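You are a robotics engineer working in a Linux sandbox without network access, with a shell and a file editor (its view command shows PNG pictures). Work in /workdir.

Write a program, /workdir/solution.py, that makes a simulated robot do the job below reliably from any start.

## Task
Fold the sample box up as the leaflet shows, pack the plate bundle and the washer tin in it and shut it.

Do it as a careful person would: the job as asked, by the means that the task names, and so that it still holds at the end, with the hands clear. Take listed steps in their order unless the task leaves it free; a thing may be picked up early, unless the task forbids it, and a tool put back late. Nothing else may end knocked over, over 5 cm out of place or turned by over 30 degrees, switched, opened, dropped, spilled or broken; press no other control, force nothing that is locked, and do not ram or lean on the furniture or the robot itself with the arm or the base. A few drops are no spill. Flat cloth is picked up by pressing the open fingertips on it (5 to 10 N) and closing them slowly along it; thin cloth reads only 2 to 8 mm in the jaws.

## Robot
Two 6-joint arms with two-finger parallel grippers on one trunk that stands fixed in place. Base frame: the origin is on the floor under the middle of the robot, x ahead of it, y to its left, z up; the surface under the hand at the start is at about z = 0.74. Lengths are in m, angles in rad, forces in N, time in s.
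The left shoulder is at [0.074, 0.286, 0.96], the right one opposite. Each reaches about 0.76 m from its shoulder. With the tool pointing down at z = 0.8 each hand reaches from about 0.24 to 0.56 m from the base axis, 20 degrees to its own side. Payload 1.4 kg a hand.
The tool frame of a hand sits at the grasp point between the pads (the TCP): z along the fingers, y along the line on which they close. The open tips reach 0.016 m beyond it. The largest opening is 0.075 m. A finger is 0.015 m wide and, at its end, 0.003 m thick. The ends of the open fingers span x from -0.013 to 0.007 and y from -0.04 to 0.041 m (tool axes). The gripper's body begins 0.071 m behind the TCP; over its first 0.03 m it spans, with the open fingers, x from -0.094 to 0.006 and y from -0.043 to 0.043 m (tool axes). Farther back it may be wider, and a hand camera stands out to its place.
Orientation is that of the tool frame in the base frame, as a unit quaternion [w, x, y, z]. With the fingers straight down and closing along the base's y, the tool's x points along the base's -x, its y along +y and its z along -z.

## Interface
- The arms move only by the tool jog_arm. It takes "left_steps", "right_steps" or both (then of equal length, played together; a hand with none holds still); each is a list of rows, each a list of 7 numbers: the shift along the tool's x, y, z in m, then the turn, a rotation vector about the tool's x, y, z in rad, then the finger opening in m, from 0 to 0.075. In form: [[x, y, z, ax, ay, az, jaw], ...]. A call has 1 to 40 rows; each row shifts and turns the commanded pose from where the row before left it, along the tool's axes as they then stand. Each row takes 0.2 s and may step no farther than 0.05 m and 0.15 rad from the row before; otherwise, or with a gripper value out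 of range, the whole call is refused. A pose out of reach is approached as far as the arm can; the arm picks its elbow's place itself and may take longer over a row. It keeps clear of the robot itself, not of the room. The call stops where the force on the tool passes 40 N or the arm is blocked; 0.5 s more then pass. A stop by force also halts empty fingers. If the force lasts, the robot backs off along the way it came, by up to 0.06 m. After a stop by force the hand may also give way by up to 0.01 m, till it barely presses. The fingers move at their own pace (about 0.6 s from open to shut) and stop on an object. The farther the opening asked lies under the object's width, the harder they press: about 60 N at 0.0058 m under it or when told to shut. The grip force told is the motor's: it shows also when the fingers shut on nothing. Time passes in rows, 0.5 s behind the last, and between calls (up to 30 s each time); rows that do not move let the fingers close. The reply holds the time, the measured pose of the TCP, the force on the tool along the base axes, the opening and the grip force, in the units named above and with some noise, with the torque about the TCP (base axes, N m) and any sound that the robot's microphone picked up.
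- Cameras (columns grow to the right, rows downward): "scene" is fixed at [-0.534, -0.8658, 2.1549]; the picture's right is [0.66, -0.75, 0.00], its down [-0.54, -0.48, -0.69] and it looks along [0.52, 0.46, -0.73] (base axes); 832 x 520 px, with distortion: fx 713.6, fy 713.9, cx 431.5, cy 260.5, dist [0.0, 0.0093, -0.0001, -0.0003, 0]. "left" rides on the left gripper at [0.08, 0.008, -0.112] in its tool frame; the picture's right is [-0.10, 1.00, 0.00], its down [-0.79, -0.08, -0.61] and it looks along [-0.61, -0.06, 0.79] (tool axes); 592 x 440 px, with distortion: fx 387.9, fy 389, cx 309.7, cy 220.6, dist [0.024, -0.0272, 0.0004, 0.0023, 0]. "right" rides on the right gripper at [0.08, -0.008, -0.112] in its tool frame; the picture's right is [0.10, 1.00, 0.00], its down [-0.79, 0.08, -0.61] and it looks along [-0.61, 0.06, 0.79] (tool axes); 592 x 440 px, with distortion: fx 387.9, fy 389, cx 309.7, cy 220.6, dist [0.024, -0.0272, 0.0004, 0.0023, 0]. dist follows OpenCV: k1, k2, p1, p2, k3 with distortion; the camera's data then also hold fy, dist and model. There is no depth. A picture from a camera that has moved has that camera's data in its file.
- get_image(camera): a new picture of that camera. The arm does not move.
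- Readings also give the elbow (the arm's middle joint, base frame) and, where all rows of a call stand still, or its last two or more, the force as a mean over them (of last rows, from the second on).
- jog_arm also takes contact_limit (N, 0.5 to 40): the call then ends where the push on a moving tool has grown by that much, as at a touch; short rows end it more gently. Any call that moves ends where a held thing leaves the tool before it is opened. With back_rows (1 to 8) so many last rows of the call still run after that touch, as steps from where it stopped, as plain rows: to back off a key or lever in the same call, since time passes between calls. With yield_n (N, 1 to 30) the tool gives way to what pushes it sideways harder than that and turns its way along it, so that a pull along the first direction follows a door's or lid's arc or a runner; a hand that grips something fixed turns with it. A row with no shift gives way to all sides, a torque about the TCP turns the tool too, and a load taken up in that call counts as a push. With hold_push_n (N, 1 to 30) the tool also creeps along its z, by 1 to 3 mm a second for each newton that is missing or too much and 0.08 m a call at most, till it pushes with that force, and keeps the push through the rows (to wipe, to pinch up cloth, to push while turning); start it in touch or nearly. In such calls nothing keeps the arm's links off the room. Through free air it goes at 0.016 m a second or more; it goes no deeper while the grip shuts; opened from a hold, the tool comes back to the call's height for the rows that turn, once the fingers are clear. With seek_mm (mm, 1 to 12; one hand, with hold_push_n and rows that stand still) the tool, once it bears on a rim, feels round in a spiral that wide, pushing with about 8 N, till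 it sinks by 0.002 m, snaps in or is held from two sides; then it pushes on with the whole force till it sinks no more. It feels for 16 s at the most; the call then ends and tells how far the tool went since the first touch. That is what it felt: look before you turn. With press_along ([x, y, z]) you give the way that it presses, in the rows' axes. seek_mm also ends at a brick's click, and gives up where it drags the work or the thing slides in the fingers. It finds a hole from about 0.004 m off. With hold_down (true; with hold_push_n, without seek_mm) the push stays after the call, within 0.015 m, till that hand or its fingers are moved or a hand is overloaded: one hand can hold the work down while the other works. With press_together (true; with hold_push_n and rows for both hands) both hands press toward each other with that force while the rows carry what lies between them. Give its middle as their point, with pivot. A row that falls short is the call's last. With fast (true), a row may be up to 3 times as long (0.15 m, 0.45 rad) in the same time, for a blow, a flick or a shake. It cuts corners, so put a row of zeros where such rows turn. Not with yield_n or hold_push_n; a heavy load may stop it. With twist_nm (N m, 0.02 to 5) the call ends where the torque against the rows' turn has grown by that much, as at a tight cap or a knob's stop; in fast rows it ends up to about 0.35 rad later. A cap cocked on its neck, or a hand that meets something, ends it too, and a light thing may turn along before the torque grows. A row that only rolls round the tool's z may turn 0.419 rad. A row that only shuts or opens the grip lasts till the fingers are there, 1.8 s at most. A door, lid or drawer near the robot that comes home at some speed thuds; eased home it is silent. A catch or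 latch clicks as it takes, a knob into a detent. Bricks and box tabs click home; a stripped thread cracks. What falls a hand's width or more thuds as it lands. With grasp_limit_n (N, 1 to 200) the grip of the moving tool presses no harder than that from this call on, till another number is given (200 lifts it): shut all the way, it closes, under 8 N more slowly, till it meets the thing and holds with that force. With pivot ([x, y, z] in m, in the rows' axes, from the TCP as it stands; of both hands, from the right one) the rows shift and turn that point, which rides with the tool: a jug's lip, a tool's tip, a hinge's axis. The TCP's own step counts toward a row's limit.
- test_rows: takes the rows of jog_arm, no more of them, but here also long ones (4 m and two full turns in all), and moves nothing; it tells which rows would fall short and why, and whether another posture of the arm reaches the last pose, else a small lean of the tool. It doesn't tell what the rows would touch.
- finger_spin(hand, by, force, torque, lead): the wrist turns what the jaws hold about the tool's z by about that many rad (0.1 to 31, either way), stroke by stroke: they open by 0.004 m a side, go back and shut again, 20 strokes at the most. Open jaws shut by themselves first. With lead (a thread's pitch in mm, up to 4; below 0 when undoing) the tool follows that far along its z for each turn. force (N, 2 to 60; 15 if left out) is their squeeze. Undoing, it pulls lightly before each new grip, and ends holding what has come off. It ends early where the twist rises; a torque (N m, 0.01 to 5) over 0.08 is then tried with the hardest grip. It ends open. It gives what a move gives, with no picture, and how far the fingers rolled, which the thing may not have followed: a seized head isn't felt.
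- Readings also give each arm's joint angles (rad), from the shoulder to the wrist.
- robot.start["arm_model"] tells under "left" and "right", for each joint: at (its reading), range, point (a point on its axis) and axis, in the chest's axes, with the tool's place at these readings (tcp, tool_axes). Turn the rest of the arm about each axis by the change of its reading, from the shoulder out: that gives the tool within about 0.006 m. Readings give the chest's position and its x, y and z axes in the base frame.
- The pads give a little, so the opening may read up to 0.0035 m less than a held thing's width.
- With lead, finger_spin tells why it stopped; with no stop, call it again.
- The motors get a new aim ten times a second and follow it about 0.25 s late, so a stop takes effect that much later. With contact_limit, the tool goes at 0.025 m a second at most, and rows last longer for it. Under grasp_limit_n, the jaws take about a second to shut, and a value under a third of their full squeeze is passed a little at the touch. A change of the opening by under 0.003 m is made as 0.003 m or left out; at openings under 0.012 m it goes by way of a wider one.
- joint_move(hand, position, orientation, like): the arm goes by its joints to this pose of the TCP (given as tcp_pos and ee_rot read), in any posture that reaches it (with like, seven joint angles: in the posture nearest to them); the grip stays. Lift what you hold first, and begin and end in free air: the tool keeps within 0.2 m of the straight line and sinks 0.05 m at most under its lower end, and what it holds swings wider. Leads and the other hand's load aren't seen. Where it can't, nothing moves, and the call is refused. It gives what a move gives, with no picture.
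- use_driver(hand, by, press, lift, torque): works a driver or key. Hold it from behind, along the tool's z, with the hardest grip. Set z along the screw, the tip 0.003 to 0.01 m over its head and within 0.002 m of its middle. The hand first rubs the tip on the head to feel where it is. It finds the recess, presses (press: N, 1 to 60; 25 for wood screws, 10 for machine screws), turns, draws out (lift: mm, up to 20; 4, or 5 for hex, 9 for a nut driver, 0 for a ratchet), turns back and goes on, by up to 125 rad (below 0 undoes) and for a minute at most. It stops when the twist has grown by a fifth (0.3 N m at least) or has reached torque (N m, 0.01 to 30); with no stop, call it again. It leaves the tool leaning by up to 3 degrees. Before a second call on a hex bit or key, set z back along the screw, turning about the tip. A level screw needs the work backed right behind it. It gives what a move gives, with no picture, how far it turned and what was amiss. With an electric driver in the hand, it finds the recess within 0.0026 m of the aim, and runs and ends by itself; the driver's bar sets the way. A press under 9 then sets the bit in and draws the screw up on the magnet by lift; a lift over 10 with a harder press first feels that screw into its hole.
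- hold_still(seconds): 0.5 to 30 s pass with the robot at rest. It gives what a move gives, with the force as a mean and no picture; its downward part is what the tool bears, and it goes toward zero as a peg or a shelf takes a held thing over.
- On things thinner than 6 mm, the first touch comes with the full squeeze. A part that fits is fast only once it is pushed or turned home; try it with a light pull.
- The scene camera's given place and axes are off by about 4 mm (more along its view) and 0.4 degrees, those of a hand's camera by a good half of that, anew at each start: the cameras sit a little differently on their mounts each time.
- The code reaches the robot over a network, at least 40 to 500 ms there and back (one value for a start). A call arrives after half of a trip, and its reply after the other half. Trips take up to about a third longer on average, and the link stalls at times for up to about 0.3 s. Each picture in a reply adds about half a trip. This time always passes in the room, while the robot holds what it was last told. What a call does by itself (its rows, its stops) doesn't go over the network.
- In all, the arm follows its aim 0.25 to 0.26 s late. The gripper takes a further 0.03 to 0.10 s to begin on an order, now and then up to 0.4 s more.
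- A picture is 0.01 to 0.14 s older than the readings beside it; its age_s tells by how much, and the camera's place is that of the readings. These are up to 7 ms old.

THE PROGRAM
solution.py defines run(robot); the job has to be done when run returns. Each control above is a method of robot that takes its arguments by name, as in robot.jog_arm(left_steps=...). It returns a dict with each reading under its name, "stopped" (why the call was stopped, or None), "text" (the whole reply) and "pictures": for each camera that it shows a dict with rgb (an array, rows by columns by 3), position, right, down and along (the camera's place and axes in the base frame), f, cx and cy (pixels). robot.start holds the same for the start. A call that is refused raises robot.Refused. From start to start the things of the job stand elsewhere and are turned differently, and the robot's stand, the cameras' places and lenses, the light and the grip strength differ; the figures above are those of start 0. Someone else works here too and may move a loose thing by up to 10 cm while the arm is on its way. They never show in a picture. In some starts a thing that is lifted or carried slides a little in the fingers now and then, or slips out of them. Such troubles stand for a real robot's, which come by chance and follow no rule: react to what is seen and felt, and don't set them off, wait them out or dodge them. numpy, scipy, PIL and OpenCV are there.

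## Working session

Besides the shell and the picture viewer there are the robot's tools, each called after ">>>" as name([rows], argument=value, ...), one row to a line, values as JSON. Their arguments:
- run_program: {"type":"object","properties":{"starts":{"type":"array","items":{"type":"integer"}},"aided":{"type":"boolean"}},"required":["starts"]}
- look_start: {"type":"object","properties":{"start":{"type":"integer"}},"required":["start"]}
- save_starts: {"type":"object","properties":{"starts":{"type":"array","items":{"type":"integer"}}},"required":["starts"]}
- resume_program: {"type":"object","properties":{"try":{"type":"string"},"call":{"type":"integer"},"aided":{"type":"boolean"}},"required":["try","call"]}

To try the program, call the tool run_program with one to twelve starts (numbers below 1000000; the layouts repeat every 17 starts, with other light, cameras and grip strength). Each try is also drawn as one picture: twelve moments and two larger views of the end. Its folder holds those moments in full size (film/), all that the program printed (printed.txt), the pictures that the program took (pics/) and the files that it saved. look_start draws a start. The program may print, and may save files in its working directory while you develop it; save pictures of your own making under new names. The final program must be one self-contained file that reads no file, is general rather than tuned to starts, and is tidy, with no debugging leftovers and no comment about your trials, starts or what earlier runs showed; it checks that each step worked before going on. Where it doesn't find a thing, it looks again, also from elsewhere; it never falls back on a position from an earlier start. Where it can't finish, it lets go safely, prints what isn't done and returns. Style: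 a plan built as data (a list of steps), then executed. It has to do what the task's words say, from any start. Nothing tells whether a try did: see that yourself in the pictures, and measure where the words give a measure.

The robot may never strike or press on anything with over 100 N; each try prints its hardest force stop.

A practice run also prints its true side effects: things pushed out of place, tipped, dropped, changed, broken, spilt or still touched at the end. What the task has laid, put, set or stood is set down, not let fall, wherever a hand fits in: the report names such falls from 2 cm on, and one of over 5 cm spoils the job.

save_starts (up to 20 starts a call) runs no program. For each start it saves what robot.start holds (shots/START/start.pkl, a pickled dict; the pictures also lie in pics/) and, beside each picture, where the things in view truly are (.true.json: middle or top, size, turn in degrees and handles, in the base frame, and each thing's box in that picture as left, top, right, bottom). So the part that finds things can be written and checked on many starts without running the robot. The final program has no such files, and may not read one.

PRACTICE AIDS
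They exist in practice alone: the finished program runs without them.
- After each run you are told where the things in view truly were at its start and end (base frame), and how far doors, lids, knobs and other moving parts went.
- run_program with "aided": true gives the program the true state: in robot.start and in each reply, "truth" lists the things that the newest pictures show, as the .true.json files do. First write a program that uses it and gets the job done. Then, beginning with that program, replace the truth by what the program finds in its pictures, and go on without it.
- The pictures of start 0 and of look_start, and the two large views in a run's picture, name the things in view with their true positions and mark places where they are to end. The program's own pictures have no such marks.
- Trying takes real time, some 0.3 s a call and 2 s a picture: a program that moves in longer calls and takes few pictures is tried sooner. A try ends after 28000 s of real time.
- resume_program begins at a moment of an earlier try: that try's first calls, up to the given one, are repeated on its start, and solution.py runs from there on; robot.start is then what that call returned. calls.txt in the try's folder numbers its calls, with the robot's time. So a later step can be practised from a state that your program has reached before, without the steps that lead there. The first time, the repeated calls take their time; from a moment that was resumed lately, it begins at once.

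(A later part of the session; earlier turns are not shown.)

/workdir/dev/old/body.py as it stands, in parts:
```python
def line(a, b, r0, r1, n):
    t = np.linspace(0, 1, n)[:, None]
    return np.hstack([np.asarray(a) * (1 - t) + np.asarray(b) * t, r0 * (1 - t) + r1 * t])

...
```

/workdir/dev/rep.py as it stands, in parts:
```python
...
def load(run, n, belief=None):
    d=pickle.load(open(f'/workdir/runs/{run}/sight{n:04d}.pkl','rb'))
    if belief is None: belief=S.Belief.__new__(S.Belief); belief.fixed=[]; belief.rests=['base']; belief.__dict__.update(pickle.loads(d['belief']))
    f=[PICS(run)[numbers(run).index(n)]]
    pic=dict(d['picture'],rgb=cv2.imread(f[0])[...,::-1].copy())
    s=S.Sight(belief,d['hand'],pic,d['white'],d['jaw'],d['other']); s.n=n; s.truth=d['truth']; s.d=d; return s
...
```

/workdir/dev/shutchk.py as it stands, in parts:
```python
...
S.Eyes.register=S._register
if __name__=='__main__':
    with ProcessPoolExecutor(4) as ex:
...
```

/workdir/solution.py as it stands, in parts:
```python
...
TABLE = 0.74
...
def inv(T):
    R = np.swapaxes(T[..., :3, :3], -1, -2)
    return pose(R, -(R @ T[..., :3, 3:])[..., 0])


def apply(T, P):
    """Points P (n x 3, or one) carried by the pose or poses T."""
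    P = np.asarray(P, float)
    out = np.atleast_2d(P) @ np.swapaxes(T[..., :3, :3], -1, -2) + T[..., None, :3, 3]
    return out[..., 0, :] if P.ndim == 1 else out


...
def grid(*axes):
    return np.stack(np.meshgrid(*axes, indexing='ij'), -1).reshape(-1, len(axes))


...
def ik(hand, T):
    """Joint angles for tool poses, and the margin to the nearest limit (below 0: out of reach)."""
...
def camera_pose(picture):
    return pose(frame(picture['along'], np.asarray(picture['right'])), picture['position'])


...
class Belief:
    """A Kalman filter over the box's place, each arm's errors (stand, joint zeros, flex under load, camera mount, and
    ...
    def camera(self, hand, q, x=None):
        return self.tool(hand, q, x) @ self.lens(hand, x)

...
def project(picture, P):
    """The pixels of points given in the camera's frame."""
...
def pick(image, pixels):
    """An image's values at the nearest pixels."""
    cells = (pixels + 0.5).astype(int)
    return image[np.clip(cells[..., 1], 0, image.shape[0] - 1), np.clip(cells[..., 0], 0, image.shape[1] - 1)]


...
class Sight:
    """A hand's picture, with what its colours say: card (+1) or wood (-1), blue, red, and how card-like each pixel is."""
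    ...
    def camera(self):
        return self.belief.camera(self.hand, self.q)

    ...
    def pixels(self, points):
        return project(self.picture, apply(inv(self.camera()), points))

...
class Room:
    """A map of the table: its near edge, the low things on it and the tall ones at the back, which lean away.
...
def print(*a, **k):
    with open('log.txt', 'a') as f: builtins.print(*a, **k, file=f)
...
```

View /workdir/v/m.png

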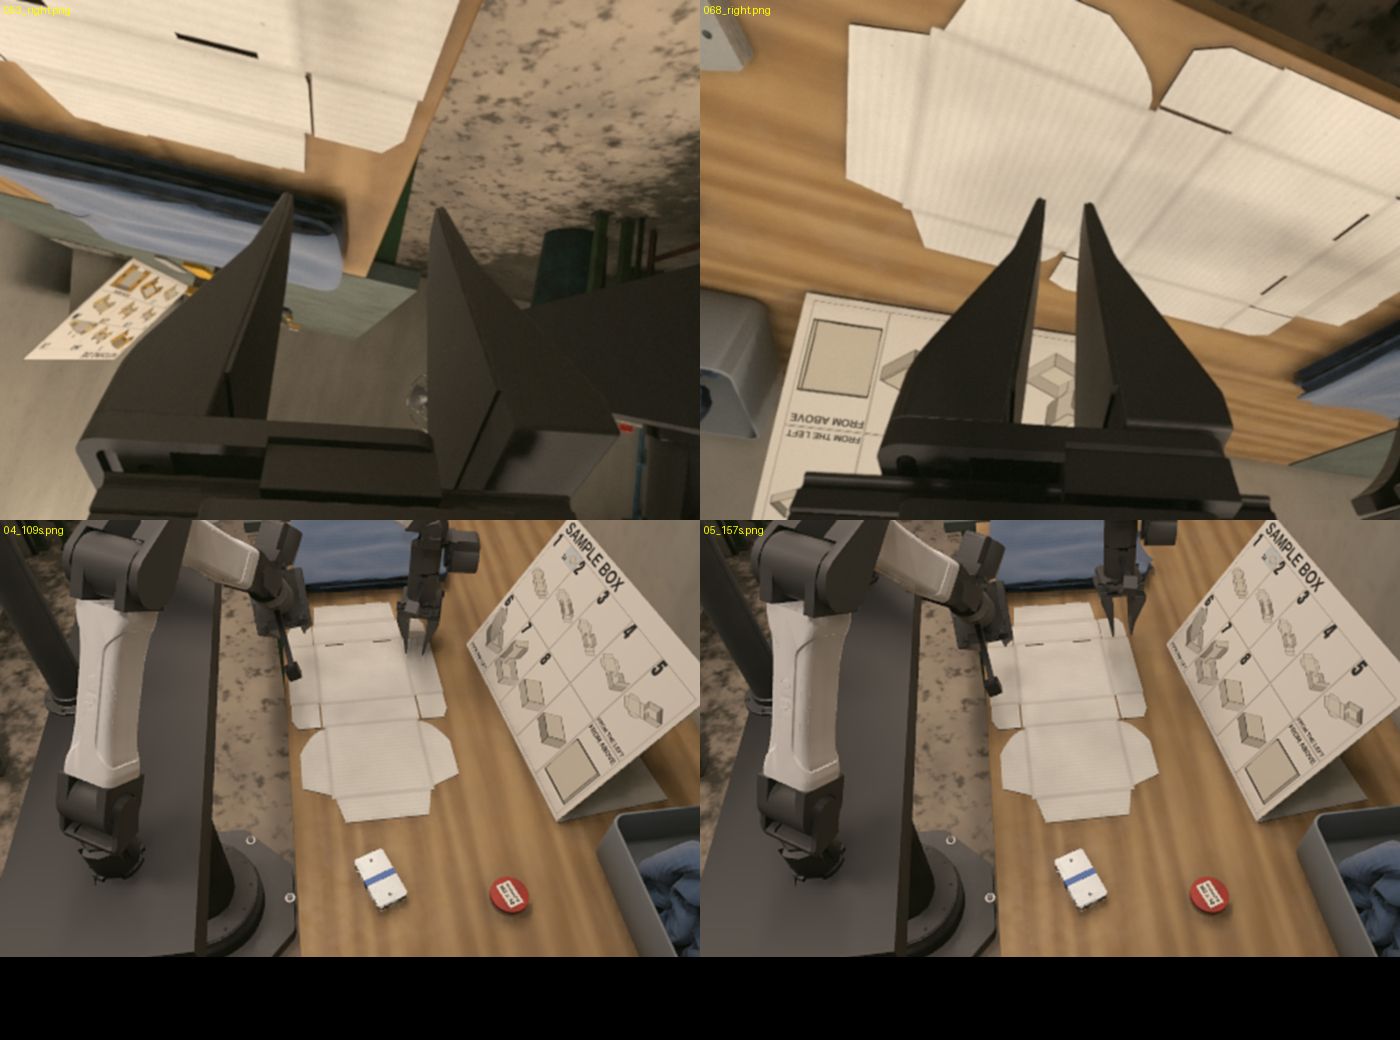

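```bash
cd /workdir; sed -n 1,112p src/05_sight.py; cat src/08_eyes.py | sed -n 1,245p
```

```text
# ---------------------------------------------------------------- pictures

def project(picture, P):
    """The pixels of points given in the camera's frame."""
    z = np.maximum(P[..., 2], 1e-3)
    x, y = np.clip(P[..., 0] / z, -1.3, 1.3), np.clip(P[..., 1] / z, -1.3, 1.3)
    k1, k2, p1, p2, k3 = picture.get('dist', np.zeros(5))
    r = x * x + y * y
    g = 1 + r * (k1 + r * (k2 + r * k3))
    return np.stack([picture['f'] * (x * g + 2 * p1 * x * y + p2 * (r + 2 * x * x)) + picture['cx'],
                     picture.get('fy', picture['f']) * (y * g + p1 * (r + 2 * y * y) + 2 * p2 * x * y) + picture['cy']], -1)


def pick(image, pixels):
    """An image's values at the nearest pixels."""
    cells = (pixels + 0.5).astype(int)
    return image[np.clip(cells[..., 1], 0, image.shape[0] - 1), np.clip(cells[..., 0], 0, image.shape[1] - 1)]


def ramp(value, low, high):
    return np.clip((value - low) / (high - low), 0, 1)


def unhidden(picture, balls, lens, jaw):
    """The pixels that neither these balls (in the camera's frame) hide nor the gripper that carries the camera."""
    free = np.ones(picture['rgb'].shape[:2], np.uint8)
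    balls = balls[np.abs(balls[:, :2]).max(1) < 1.3 * balls[:, 2] - 0.03]
    for ball, pixel in zip(balls, project(picture, balls[:, :3])):
        radius = picture['f'] * (ball[3] + 0.004) * np.linalg.norm(ball[:3]) / ball[2] ** 2
        cv2.circle(free, (int(pixel[0]), int(pixel[1])), int(radius), 0, -1)
    finger = np.vstack([grid([0.008, -0.01], [-0.001, 0.004], [0.017]), grid([0.008], [-0.001, 0.019], [-0.071]),
                        grid([-0.09], [-0.001, 0.017], [-0.062]), [0.008, 0.016, -0.045]]) + Y * jaw / 2
    for part in (finger, finger * [1, -1, 1], grid([0.008, -0.09], [-0.056, 0.056], [-0.069, -0.09])):
        cv2.fillConvexPoly(free, cv2.convexHull(project(picture, apply(inv(lens), part)).astype(np.int32)), 0)
    free = cv2.erode(free, np.ones((13, 13), np.uint8))
    free[:3] = free[-3:] = free[:, :3] = free[:, -3:] = 0
    return free > 0


def white_of(picture):
    """The colour of the card, as that of a picture's bluest bright pixels."""
    rgb = cv2.blur(picture['rgb'], (5, 5)).reshape(-1, 3)
    return np.median(rgb[rgb.min(1) >= np.percentile(rgb.min(1), 97)], 0)


def oriented_steps(channels, free):
    """For eight directions: how surely a sharp step in brightness or colour that runs across it lies close to each pixel."""
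    slopes, maps = [[cv2.Sobel(c, -1, *order, ksize=5, scale=1 / 32) for order in ((1, 0), (0, 1))] for c in channels], []
    for turn in np.arange(8) * np.pi / 8:
        cos, sin, reach = float(np.cos(turn)), float(np.sin(turn)), np.zeros((5, 5), np.uint8)
        cv2.line(reach, (2 - round(2 * cos), 2 - round(2 * sin)), (2 + round(2 * cos), 2 + round(2 * sin)), 1)
        step = np.max([np.abs(du * cos + dv * sin) - 1.5 * np.abs(dv * cos - du * sin) for du, dv in slopes], 0)
        maps.append(ramp(cv2.dilate(step * free, reach), 0.05, 0.16))
    return np.stack(maps, -1)


class Blind:
    """What a hand's camera can see past its fingers, without a picture."""

    def __init__(self, picture, lens, jaw):
        self.picture, self.free = picture, unhidden(picture, np.zeros((0, 4)), lens, jaw)


class Sight:
    """A hand's picture, with what its colours say: card (+1) or wood (-1), blue, red, and how card-like each pixel is."""

    def __init__(self, belief, hand, picture, white, jaw, hiding):
        self.belief, self.hand, self.picture = belief, hand, picture
        self.q = ik(hand, camera_pose(picture) @ inv(belief.mount[hand]))[0]
        arms = np.vstack([hiding, belief.body(hand, self.q, jaw)[-len(FOREARM) - len(UPPER_ARM):]])
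        self.free = unhidden(picture, placed(inv(self.camera()), arms), belief.lens(hand), jaw)
        rgb = cv2.GaussianBlur(picture['rgb'].astype(np.float32), (0, 0), 0.9)
        r, g, b = np.moveaxis(np.log((rgb + 10) / (white + 10)).astype(np.float32), -1, 0)
        red, blue = ramp(r - g, 0.45, 0.7), ramp(b - r, 0.25, 0.5)
        wood = ramp(r - b, 0.3, 0.45) * (1 - red) * ramp(r, -1.2, -1.0)
        card = ramp(np.abs(r - b), 0.35, 0.2) * ramp(g, -1.15, -0.95)
        self.layers = {'plain': (card - wood) * self.free, 'red': red * self.free, 'blue': blue * self.free}
        self.likeness = 0.5 * g - np.abs(r - b)
        self.steps = oriented_steps([g, r - b], self.free)

    def camera(self):
        return self.belief.camera(self.hand, self.q)

    def view(self):
        return self.belief.view(self.hand, self.q)

    def pixels(self, points):
        return project(self.picture, apply(inv(self.camera()), points))

    def match(self, pattern, places):
        """How well a pattern [(layer, points, weight)] is seen at each of these places (x, y, yaw)."""
        views, scores = (inv(self.camera()) @ on_table(places)).astype(np.float32), np.zeros(len(places))
        for first in range(0, len(places), 2000):
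            part = slice(first, first + 2000)
            for layer, points, weight in pattern:
                scores[part] += weight * pick(self.layers[layer], project(self.picture, apply(views[part], points))).sum(1)
        return scores


def best_place(sight, pattern, places):
    scores = sight.match(pattern, places)
    return scores.max(), places[scores.argmax()]


def around(place, reach, step, turn, turn_step):
    shifts = np.arange(-reach, reach + step / 2, step)
    return place + grid(shifts, shifts, np.arange(-turn, turn + turn_step / 2, turn_step))


# ---------------------------------------------------------------- seeing the fingers


# ---------------------------------------------------------------- looking
# Views are given as for the left hand: the way from the thing to the camera, the distance, and the tool's lean and cant.

SEARCHES = [{h: (np.array([x, y * SIDE[h], TABLE]), (azimuth, 0.42, 0, 0)) for h in SIDE}
            for x, y, azimuth in ((0.37, 0.3, 3.6), (0.38, 0.08, 1.9), (0.3, 0.28, 1.9), (0.52, 0.25, 2.6), (0.32, 0.12, 3.0), (0.42, 0.46, 3.6))]
CALIBRATIONS = [(1.6, 0.3, 0.45, 0.0), (1.3, 0.33, -0.3, 0.1), (2.9, 0.3, 0.1, 0.4), (4.6, 0.3, 0.4, 0.0)]
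WATCHES = grid(np.arange(0.9, 4.7, 0.4), (0.28, 0.37), (-0.25, 0.05, 0.35), [0])
WATCHING_JAW = 0.012
EITHER_WAY = ['base', 'back wall']


def carried_by(names, lies_on='base'):
    """The panels that move when these creases bend."""
    if lies_on in names:
        return carried_by(set(names) - {lies_on}) + [name for name in PANELS if name not in carried_by([lies_on])]
    names = list(names)
    for name in CREASES:
        if PANELS[name].parent in names:
            names.append(name)
    return names


def groups(names):
    """Creases that give way together go by one name."""
    heads = {'front wall' if name in FRONT else 'back wall' if name == 'lid' else name for name in names}
    return [name for name in CREASES if name in heads]


def angle_choices(group):
    """The angles that the creases of a group may have."""
    if group == 'front wall':
        wall, top, share = grid(np.arange(0, 95, 7.5), np.arange(0, 95, 15), (0.15, 0.6, 1)).T
        return dict(zip(FRONT, np.unique([wall, top, top * share], axis=1)))
    if group == 'back wall':
        return dict(zip(('back wall', 'lid'), grid(np.arange(0, 95, 3.0), np.arange(0, 100, 6.0)).T))
    return {group: np.arange(-45 if group.endswith(' ear') else -6, 135, 3.0)}


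def likeliest_shape(views, expected, order, one_by_one):
    """Finds groups of creases in turn among all the angles they may have, if one by one at first without those to come.
    Gives the score, the angles, and the least margin by which a group beat all that are unlike it."""
    angles, margins, score = {}, {}, 0.0
    for number, group in enumerate(order * min(len(order), 2)):
        choices = angle_choices(group)
        scores = shape_scores(views, {**expected, **angles}, choices, carried_by(order[number + 1:] * one_by_one))
        scores -= sum(1.5 * np.minimum(np.abs(a - expected[name]) / 30, 1) for name, a in {**angles, **choices}.items())
        score, best = scores.max(), {name: a[scores.argmax()] for name, a in choices.items()}
        margins[group] = score - scores[sum(np.abs(a - best[name]) for name, a in choices.items()) > 14 * len(best)].max()
        angles.update(best)
    return score, angles, min(margins.values(), default=np.inf)


def item_view(place):
    return {'left' if place[1] > 0 else 'right': (np.r_[place[:2], TABLE], (2.4, 0.33, 0.3, 0))}


def fits(fit, share):
    return fit is not None and fit.found.sum() >= max(20, share * fit.shown.sum())


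class Eyes:
    """Keeps the belief and the map up with what the hands' cameras see."""

    def __init__(self, rig, planner):
        self.rig, self.belief, self.planner, self.room = rig, rig.belief, planner, planner.room
        self.white, self.blind = {}, {h: Blind(rig.robot.start['pictures'][h], self.belief.lens(h), WATCHING_JAW) for h in SIDE}

    def sight(self, hand):
        picture = self.rig.robot.get_image(camera=hand)['pictures'][hand]
        if hand not in self.white:
            self.white[hand] = white_of(picture)
        hiding = self.planner.resting(OTHER[hand])
        if self.rig.carrying == hand:
            hiding = np.vstack([hiding, placed(self.rig.tool(hand), row_of_balls([-0.016, 0, 0.01], [0.016, 0, 0.01], 0.025, 0.025, 3))])
        return Sight(self.belief, hand, picture, self.white[hand], self.rig.opening(hand), hiding)

    def visit(self, views):
        """Takes a picture for each of {hand: (point, view)}."""
        aims = {}
        for hand, view in views.items():
            aims[hand] = self.planner.viewpoint(hand, *view, aims.get(OTHER[hand]))
        self.planner.travel(aims)
        return [self.sight(hand) for hand in views]

    def box_ends(self):
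        """The end of the box that is each hand's."""
        lid = apply(panel_poses(self.belief.shape)['lid'], [0, 0.21, 0])
        return dict(zip(SIDE, sorted(apply(self.belief.box(), np.array([[0, -0.05, 0.01], lid * [1, 0.9, 0.6]])), key=lambda p: -p[1])))

    def watch(self, names, known):
        """Takes the two pictures that add most to what is known of each panel, above all of these."""
        belief, aims, poses = self.belief, {}, panel_poses(self.belief.shape)
        weights = np.where(np.isin(list(PANELS), carried_by(names, belief.lies_on)), 2.0, 0.6) + 5 * np.isin(list(PANELS), names)
        middle = np.mean([apply(poses[name], np.r_[PANELS[name].outline.mean(0), 0]) for name in names or ['base']], 0)
        for hand, end in sorted(self.box_ends().items(), key=lambda pair: np.linalg.norm(pair[1] - apply(belief.box(), middle))):
            targets = np.repeat([end, apply(belief.box(), middle)], len(WATCHES), 0)
            T, q, cost = self.planner.viewpoints(hand, targets, np.tile(WATCHES, (2, 1)), WATCHING_JAW, aims.get(OTHER[hand]))
            cost += 0.3 * np.linalg.norm(q - self.rig.q[hand], axis=1)
            free = np.argsort(cost)[:80]
            gains = telling_edges(self.blind[hand], inv(T[free] @ belief.lens(hand)) @ belief.box(), belief.shape)
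            best = (cost[free] + np.exp(-(known + gains) / 8) @ weights).argmin()
            aims[hand] = Aim(T[free[best]], WATCHING_JAW) if cost[free[best]] < IMPOSSIBLE else PARK[hand]
            known += gains[best]
        self.planner.travel(aims)
        return [self.sight(hand) for hand in aims]

    def fit(self, sight, unsure=()):
        self.belief.move_on(sight.hand, sight.q)
        return fit_box(sight, carried_by(unsure, self.belief.lies_on))

    def register(self, sight, share=0.55):
        """Learns from a picture, if the box's edges in it fit."""
        fit = self.fit(sight)
        if fits(fit, share):
            self.belief.learn(self.belief.difference(sight.hand, sight.q, fit.view, fit.creases), fit.information)
        return fit

    def agreement(self, sights, strictness=1):
        """Learns from the pictures; gives the edge points found in them less so many times those missed."""
        return sum((1 + strictness) * fit.found.sum() - strictness * fit.shown.sum() for fit in map(self.register, sights) if fit)

    def likeliest(self, trial, guesses):
        """Tries each guess from the present belief. Gives what the trial gave for the best one, and the belief that it left."""
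        before, outcomes = deepcopy(vars(self.belief)), []
        for guess in guesses:
            outcomes.append((*trial(guess), deepcopy(vars(self.belief))))
            vars(self.belief).update(deepcopy(before))
        return max(outcomes, key=lambda outcome: outcome[0])

    def find_blank(self, sights):
        """Tries the best match of each picture, either way round, on all the pictures."""
        def trial(guess):
            _, place, first = guess
            self.belief.sense = -np.sign(np.cos(place[2]))
            self.belief.place(place, 0.05, 0.1)
            return self.agreement(sorted(sights, key=lambda sight: sight is not first), 2),

        pattern = box_pattern(sights[0], inv(sights[0].camera()) @ on_table([0.4, 0.1, np.pi]), 0.014)
        places = grid(np.arange(0.2, 0.6, 0.015), np.arange(-0.3, 0.36, 0.015), np.arange(-1.57, 1.57, 0.07))
        guesses = [(*best_place(sight, pattern, places + turn * Z), sight) for sight in sights for turn in (0, np.pi)]
        score, state = self.likeliest(trial, sorted(guesses, key=lambda guess: -guess[0])[:6])
        if score > 150:
            vars(self.belief).update(state)
        return score > 150

    def spot(self, name, sights, near=None):
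        place = spot_item(name, sights, near)
        if place is not None:
            self.room.items[name] = place
        return place is not None

    def survey(self):
        """Finds the blank and the items, maps the table, and learns the arms' errors from views of the blank."""
        sights, found = self.visit(SEARCHES[0]), False
        for views in SEARCHES[1:]:
            sights += self.visit(views)
            for sight in sights[:4] if len(sights) == 4 else ():
                learn_finger_ends(self.belief, sight.hand, sight.picture, self.rig.opening(sight.hand))
            found = found or self.find_blank(sights)
            if all([self.spot(name, sights) for name in ITEMS]) and found:
                break
        if not found:
            raise Failure('the blank is not to be seen')
        self.room.draw(sights, self.belief.box())
        for view in CALIBRATIONS:
            for sight in self.visit({hand: (end, view) for hand, end in self.box_ends().items()}):
                learn_finger_ends(self.belief, sight.hand, sight.picture, self.rig.opening(sight.hand))
                self.register(sight)
                sights.append(sight)
        for name, place in list(self.room.items.items()):
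            sights += self.visit(item_view(place))
            self.spot(name, sights, place)
        self.room.draw(sights, self.belief.box())

    def find_item(self, name):
        """Looks for an item where it was, then all over the table."""
        near = self.room.items.pop(name, None)
        views = [] if near is None else [item_view(near)]
        if not any(self.spot(name, self.visit(view)) for view in views + SEARCHES):
            raise Failure('the %s is not to be seen' % name)

    def follow_box(self, sights, unsure):
        """Takes the box to be elsewhere if its outline shows better there; tells whether it does."""
        places = np.vstack([self.belief.x[:3], around(self.belief.x[:3], 0.13, 0.008, 0.5, 0.04)])
        scores = sum(sight.match(box_pattern(sight, sight.view(), 0.008, carried_by(unsure, self.belief.lies_on)), places) for sight in sights)
        self.belief.place(places[scores.argmax()], 0.008, 0.03)
        return scores.max() > scores[0] + 0.1

    def scan(self, views, names):
        """Finds creases anew; tells whether they were plain to see."""
        order = groups(names)
        _, angles, margin = max((likeliest_shape(views, self.belief.shape, order, way) for way in (False, True)[:len(order) or 1]), key=lambda b: b[0])
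        self.belief.assume(angles)
        return margin > 4

    def amiss(self, views):
        """The creases whose panels do not show where they are believed to be."""
        plainly, seen = np.swapaxes([evidence(sight, view, self.belief.shape) for sight, view in views.items()], 0, 1) * EDGE_CUT
        shown, seen = plainly.sum(0) @ OWNED, (plainly * seen).sum(0) @ OWNED
        return [name for name, should, does in zip(PANELS, shown, seen) if should > 8 and does < 0.35 * should and name in CREASES]

    def make_out(self, sights, unsure, rest, moved):
        """Fits the box, resting on this panel, to the pictures: first its sure panels, then the unsure creases and any
        that prove amiss. Gives a score, the creases that were in doubt, and whether they were plain to see."""
        self.belief.rests = [rest]
        if moved and not self.follow_box(sights, groups(unsure)):
            return 0, unsure, False
        views = {sight: fit.view for sight in sights for fit in [self.fit(sight, groups(unsure))] if fits(fit, 0.4)}
        if not views:
            return 0, unsure, False
        plain = self.scan(views, unsure)
        amiss = set(self.amiss(views)) - unsure - set(self.belief.fixed)
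        if amiss:
            plain = self.scan(views, unsure | amiss)
        return self.agreement(sights), unsure | amiss, plain

    def look(self, unsure=()):
        """Looks at the box with both hands and finds the unsure creases anew, from more sides till they are plain to see."""
        belief = self.belief
        belief.loosen(0.003, 0.02, 0.03)
        before, sights, known = deepcopy(vars(belief)), [], np.zeros(len(PANELS))
        unsure = {*unsure, *belief.rests[1:]} - set(belief.fixed)
        for last in (False, False, True):
            sights += self.watch(list(unsure), known)
            vars(belief).update(deepcopy(before))
            score, doubted, plain, state = self.likeliest(lambda guess: self.make_out(sights, unsure, *guess), product(belief.rests, (False, True)))
            if score > 15:
                vars(belief).update(state)
                unsure = doubted
                if plain or last:
                    return
        if belief.fixed:
            belief.rests = EITHER_WAY
        raise Failure('the box is not to be made out')

    def glance(self, hand):
        """Makes sure from close by that the box is where it was, and sharpens the aim."""
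        self.belief.loosen(0.0005, 0.002)
        sight = self.sight(hand)
        if not fits(self.register(sight, 0.6), 0.5):
            plainly, seen = evidence(sight, sight.view(), self.belief.shape)
            if plainly.sum() > 45 and plainly @ seen < 0.55 * plainly.sum():
                raise Failure('the box is not where it was')
```

```bash
cd /workdir; cat dev/mk.sh; cat > /tmp/rect.py <<'E'
import os, sys, glob, json, pickle
os.environ['OFFLINE']='1'
exec(open('/workdir/solution.py').read())
run_=sys.argv[1]; st=pickle.load(open(f'/workdir/runs/{run_}/state{int(sys.argv[2]):04d}.pkl','rb'))
b=Belief.__new__(Belief); vars(b).update(st['belief'])
js={f:json.load(open(f)) for f in glob.glob(f'/workdir/runs/{run_}/pics/*.json') if 'true' not in f and 'scene' not in f}
xs,ys=np.arange(0.2,0.34,0.0005),np.arange(-0.1,0.3,0.0005)
P=grid(xs,ys,[TABLE]); out=[]
for n in map(int,sys.argv[3:]):
    d=pickle.load(open(f'/workdir/runs/{run_}/sight{n:04d}.pkl','rb'))
    f=min(js,key=lambda f:np.linalg.norm(np.array(js[f]['position'])-d['picture']['position']))
    img=cv2.imread(f.replace('.json','.png')); pic=dict(d['picture'],rgb=img)
    q=ik(d['hand'],camera_pose(pic)@inv(b.mount[d['hand']]))[0]
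    px=project(pic,apply(inv(b.camera(d['hand'],q)),P)).reshape(len(xs),len(ys),2).astype(np.float32)
    r=cv2.remap(img,px[...,0],px[...,1],cv2.INTER_LINEAR)
    for x in (0.25,0.26,0.27,0.28):
        r[int(round((x-0.2)/0.0005)),::6]=(0,0,255) if x!=0.27 else (0,255,0)
    r=np.ascontiguousarray(r[::-1,::-1]); cv2.putText(r,'%d %s'%(n,d['hand']),(5,20),0,0.6,(0,255,255),1); out.append(r)
if len(out)%2: out.append(out[0]*0)
cv2.imwrite('/workdir/v/m.png',np.vstack([np.hstack(out[i:i+2]) for i in range(0,len(out),2)]))
print(st['room']['edge'], b.x[:3])
E
python3 /tmp/rect.py 146_start301 52 7 8 13 14 37 38 41 52
```

```text
#!/bin/bash
cd /workdir; cat src/[01]*.py "$@" > solution.py; python3 -m py_compile solution.py && wc -l solution.py
0.2549999999999999 [0.4 0.1 3.1]
```

View /workdir/v/m.png

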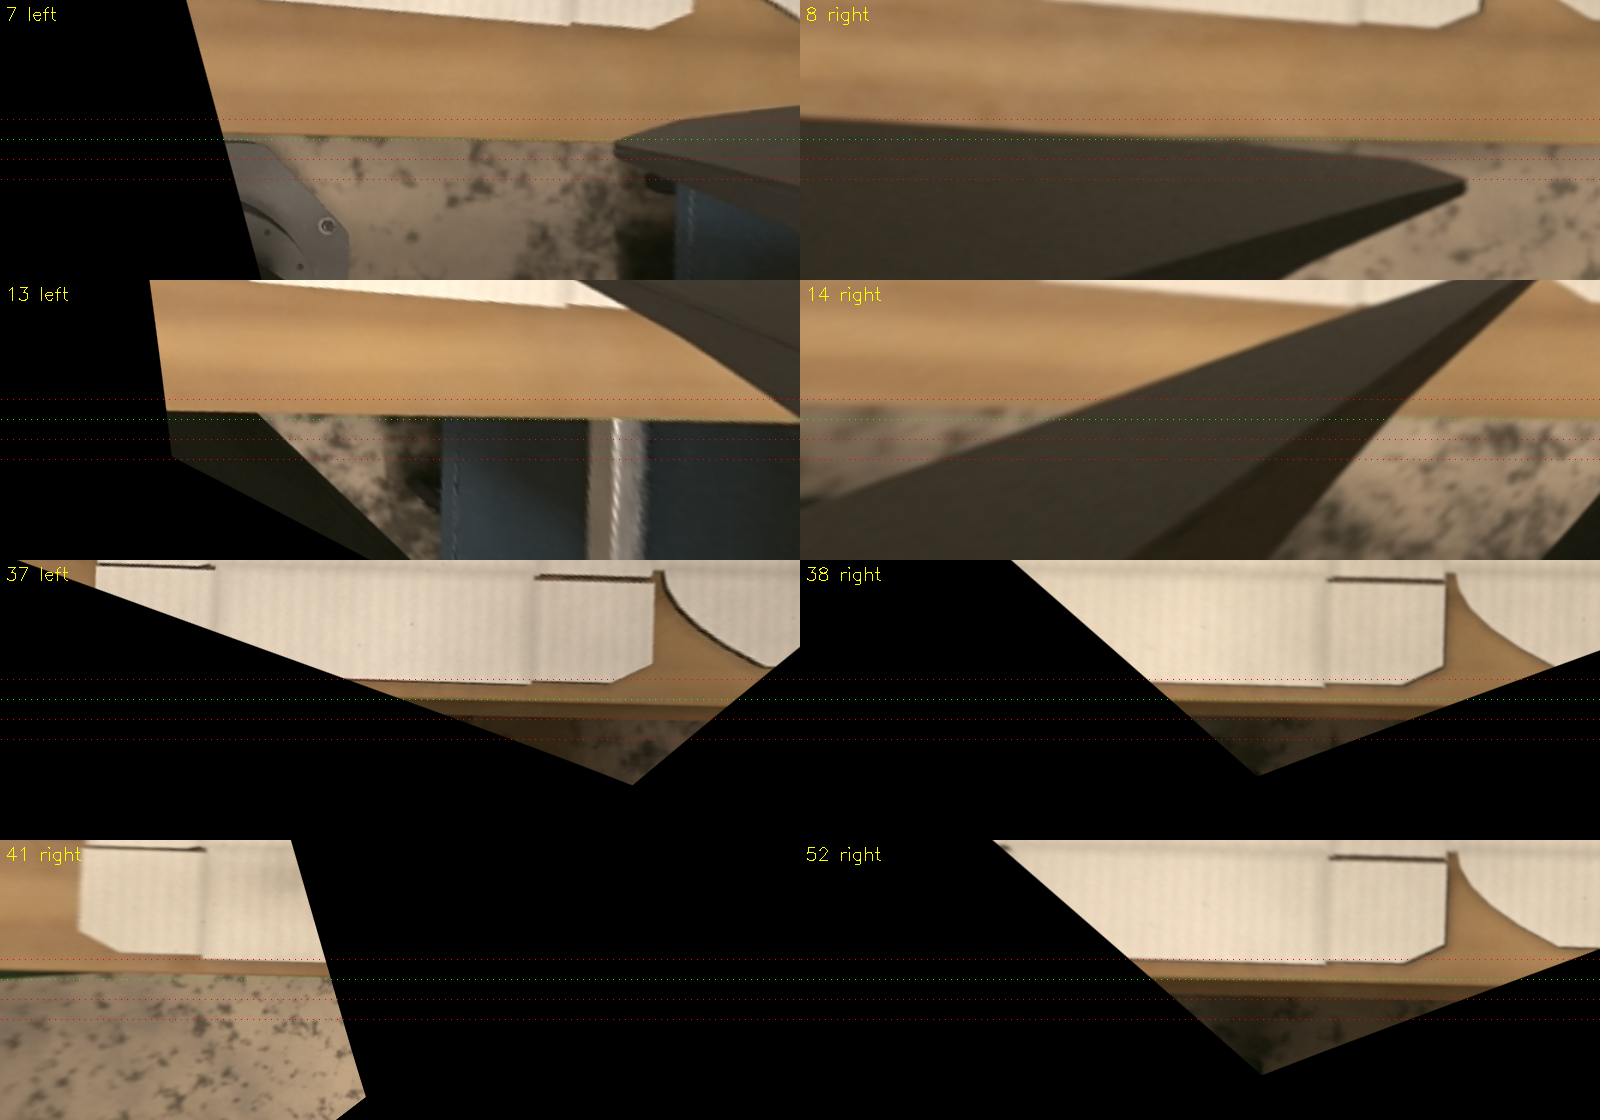

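```bash
cd /workdir; cat > dev/edge.py <<'E'
import os, sys, glob, json, pickle
os.environ['OFFLINE']='1'
exec(open('/workdir/solution.py').read())
def load(run_):
    sts=sorted(glob.glob(f'/workdir/runs/{run_}/state*.pkl')); st=pickle.load(open(sts[1],'rb'))
    b=Belief.__new__(Belief); vars(b).update(st['belief'])
    js={f:json.load(open(f)) for f in glob.glob(f'/workdir/runs/{run_}/pics/0[0-5]*.json') if 'true' not in f and 'scene' not in f}
    sights=[]
    for p in sorted(glob.glob(f'/workdir/runs/{run_}/sight*.pkl')):
        d=pickle.load(open(p,'rb'))
        if d['n']>st['n']: break
        f=min(js,key=lambda f:np.linalg.norm(np.array(js[f]['position'])-d['picture']['position']))
        pic=dict(d['picture'],rgb=cv2.imread(f.replace('.json','.png'))[...,::-1].copy())
        sights.append(Sight(b,d['hand'],pic,d['white'],d['jaw'],d['other']))
    return st,b,sights
if __name__=='__main__':
  tiles=[]
  for run_ in sys.argv[1:]:
    st,b,sights=load(run_)
    R=Room(); n=len(R.XS)
    plain,seen=(np.array([pick(l(s),s.pixels(R.POINTS)) for s in sights]).reshape(len(sights),n,-1) for l in (lambda s:s.layers['plain'],lambda s:s.free))
    pickle.dump((plain.astype(np.float16),seen,st['room']['edge'],st['job']['station'],b.sense),open(f'/tmp/edge_{run_}.pkl','wb'))
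    img=np.zeros((120,800,3),np.uint8)+255
    for k in range(len(sights)):
        wood=cv2.morphologyEx((plain[k]<-0.5).astype(np.uint8),cv2.MORPH_OPEN,np.ones((3,3),np.uint8))>0
        first=wood.argmax(0); c=np.arange(len(first))
        ok=wood.any(0)&seen[k,first-3,c]&seen[k,first-2,c]
        col=(255,0,0) if sights[k].camera()[0,3]>0.27 else (0,0,255)
        for j in c[ok]:
            cv2.circle(img,(int(400-R.YS[j]*600),int(60-(R.XS[first[j]]-st['room']['edge'])*1500+np.random.randn()*1)),1,col,-1)
    cv2.line(img,(0,60),(800,60),(0,160,0),1); cv2.line(img,(0,119),(800,119),(0,0,0),1); cv2.line(img,(400,0),(400,120),(180,180,180),1)
    cv2.putText(img,'%s %.3f'%(run_,st['room']['edge']),(5,110),0,0.5,(0,0,0),1); tiles.append(img)
  if len(tiles)%2: tiles.append(tiles[0]*0)
  cv2.imwrite('/workdir/v/m.png',np.vstack([np.hstack(tiles[i:i+2]) for i in range(0,len(tiles),2)]))
E
python3 dev/edge.py $(cd runs; ls -d 146_start3*) 120_start108 120_start109 111_start40 111_start42 111_start66 111_start83 126_start222 120_start104
```

```text
(no output)
```

View /workdir/v/m.png

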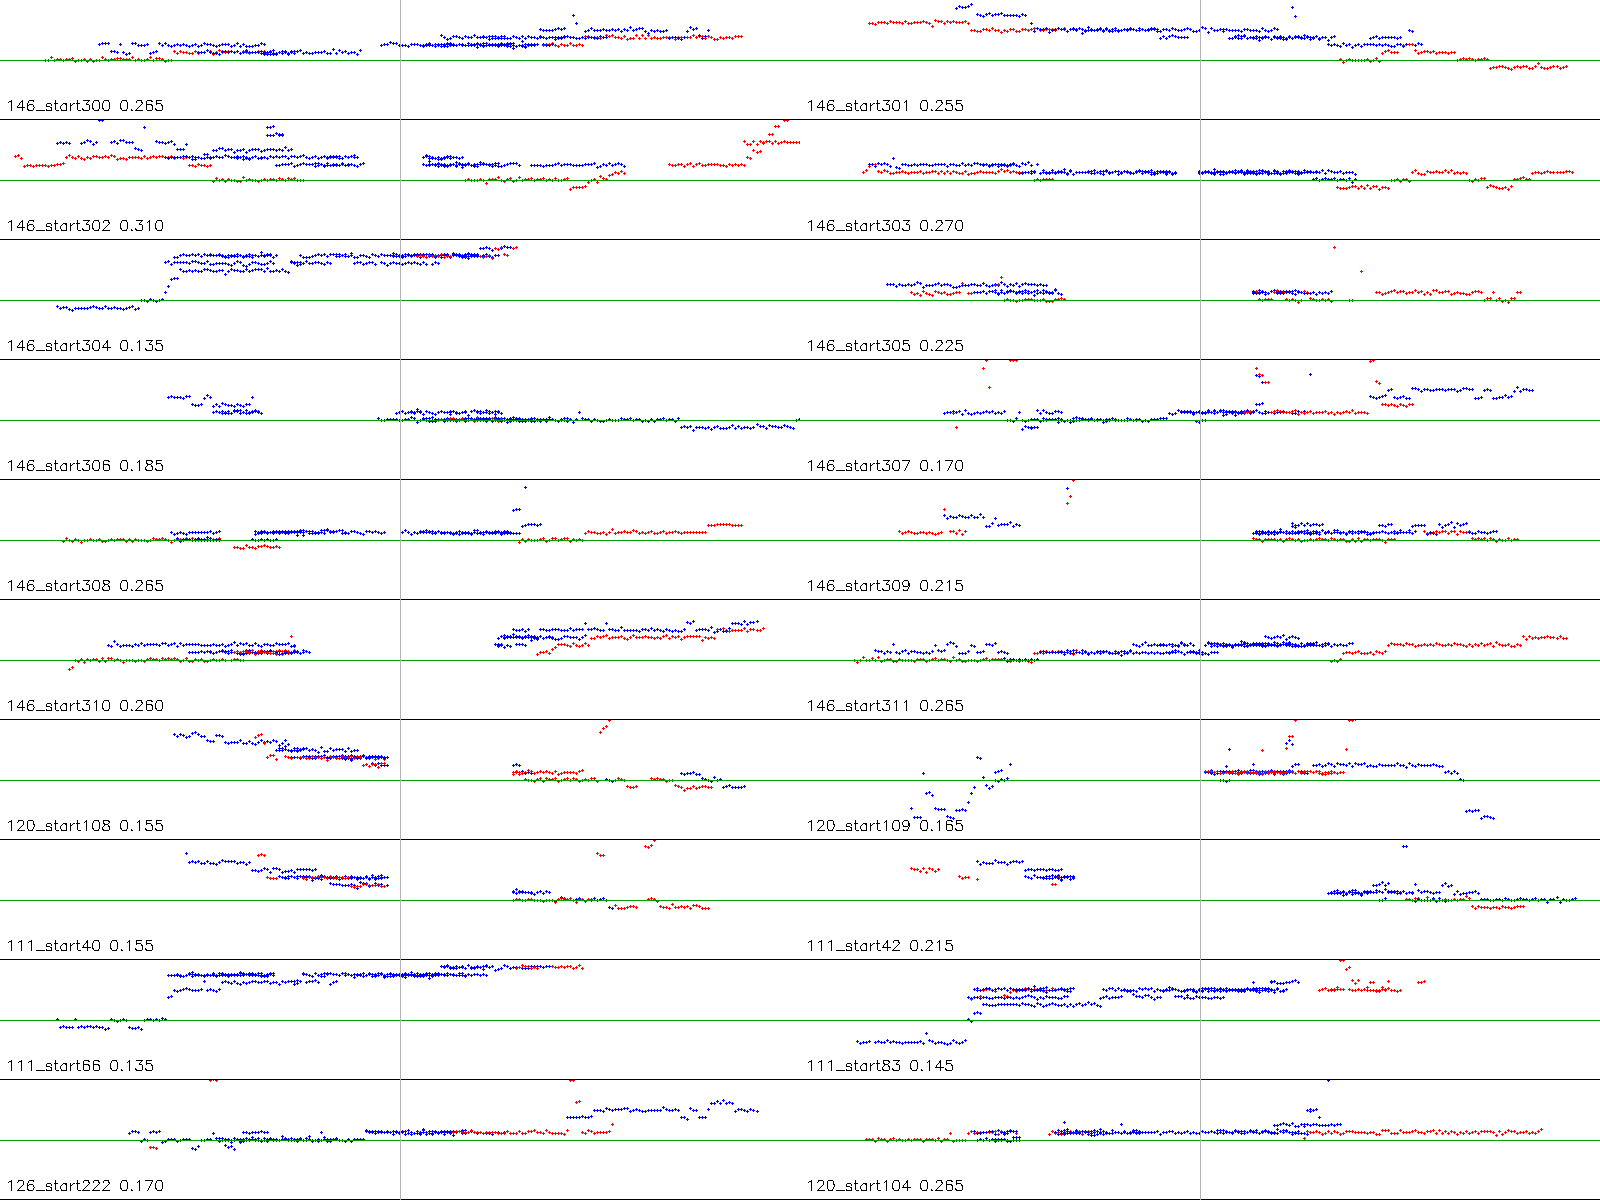

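```bash
cd /workdir; grep -n "\.edge\b\|on_brink\|attempt" src/*.py | cut -c1-170; grep -h -m1 '^edge' runs/146_start3*/log.txt; cat dev/ed.py
```

```text
src/07_plan.py:14:        self.edge, self.items = 0.33, {}
src/07_plan.py:35:        self.edge = np.percentile(self.XS[rows.argmax(0)], 15)
src/07_plan.py:36:        free = wood | (self.from_blank(box) < 0.015) | (self.XS < self.edge + 0.02)[:, None]
src/07_plan.py:49:    def on_brink(self, x, margin=0.0):
src/07_plan.py:51:        return np.abs(x - self.edge + 0.0055) < 0.0125 + margin
src/07_plan.py:64:        beside = np.max([x - self.edge, 0.49 - np.abs(y), height - 0.225], 0)
src/07_plan.py:155:        cost += IMPOSSIBLE * any(key.force[2] < -8 and apply(box, key.point)[0] < self.room.edge + 0.008 for key in stroke.keys)
src/07_plan.py:156:        cost += HARD * any(key.then == FEEL and self.room.on_brink(apply(box, key.point)[0]) for key in stroke.keys)
src/07_plan.py:203:        if key.point[2] < 0.004 and apply(box, key.point)[0] < self.room.edge + 0.004:
src/10_job.py:28:        self.attempt, self.not_set_down = 0, set()
src/10_job.py:57:        place = self.better_place(options, cost) if cost > EASY / (1 + self.attempt) else None
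src/10_job.py:102:        ideal = np.array([np.clip(self.room.edge + 0.125, 0.405, 0.43), 0.09 * sense, now[2] - wrapped(now[2], np.pi)])
src/10_job.py:107:        cost += 1.5 * ramp(self.room.item_gap(outlines), 0.05, 0.04) + 5 * self.room.on_brink(places[:, 0] - 0.151, 0.006)
src/10_job.py:178:            return self.pairs(('front', 'lid'), [prying(self.belief.shape, name, edge, along, 46 + 3 * self.attempt) for along in (0, -0.03)])
src/10_job.py:189:        strokes = [hoisting(self.belief.shape, name, *grip, angle) for angle in np.arange(end + 3 * self.attempt, 33, -4) for grip in grips]
src/10_job.py:193:        shape, side, end = self.belief.shape, self.sides()[rank], 140 + 3 * self.attempt
src/10_job.py:268:        belief, end = self.belief, end + 3 * self.attempt
src/10_job.py:377:        free &= (x > room.edge + size + 0.02) & (room.gap(balls) > 0.025) & (room.item_gap(balls, (name,)) > 0.03)
src/10_job.py:450:        for attempt in range(step.tries + 1):
src/10_job.py:453:                if step.shortfall(self) <= step.slack * ramp(attempt, 1, 3):
src/10_job.py:455:                if attempt < step.tries:
src/10_job.py:459:                    self.attempt = self.planner.whim = min(attempt, 2)
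edge 0.265 station [390.  90. 180.]
edge 0.255 station [420. 110. 180.]
edge 0.310 station [430.  90. 180.]
edge 0.270 station [395.  90. 180.]
edge 0.135 station [ 330.  -120.     9.2]
edge 0.225 station [405.  90. 180.]
edge 0.185 station [405. 120. 180.]
edge 0.170 station [400.  90. 180.]
edge 0.265 station [390.  90. 180.]
edge 0.215 station [405. -90.  -0.]
edge 0.260 station [385.  90. 180.]
edge 0.265 station [390.  90. 180.]
def edit(p, *pairs):
    p='/workdir/src/'+p; s=open(p).read()
    for a,b in pairs:
        if isinstance(a,tuple): i=s.index(a[0]); j=s.index(a[1],i) if a[1] else len(s); s=s[:i]+b+s[j:]
        else:
            assert a in s,(p,a); s=s.replace(a,b)
    open(p,'w').write(s)
```

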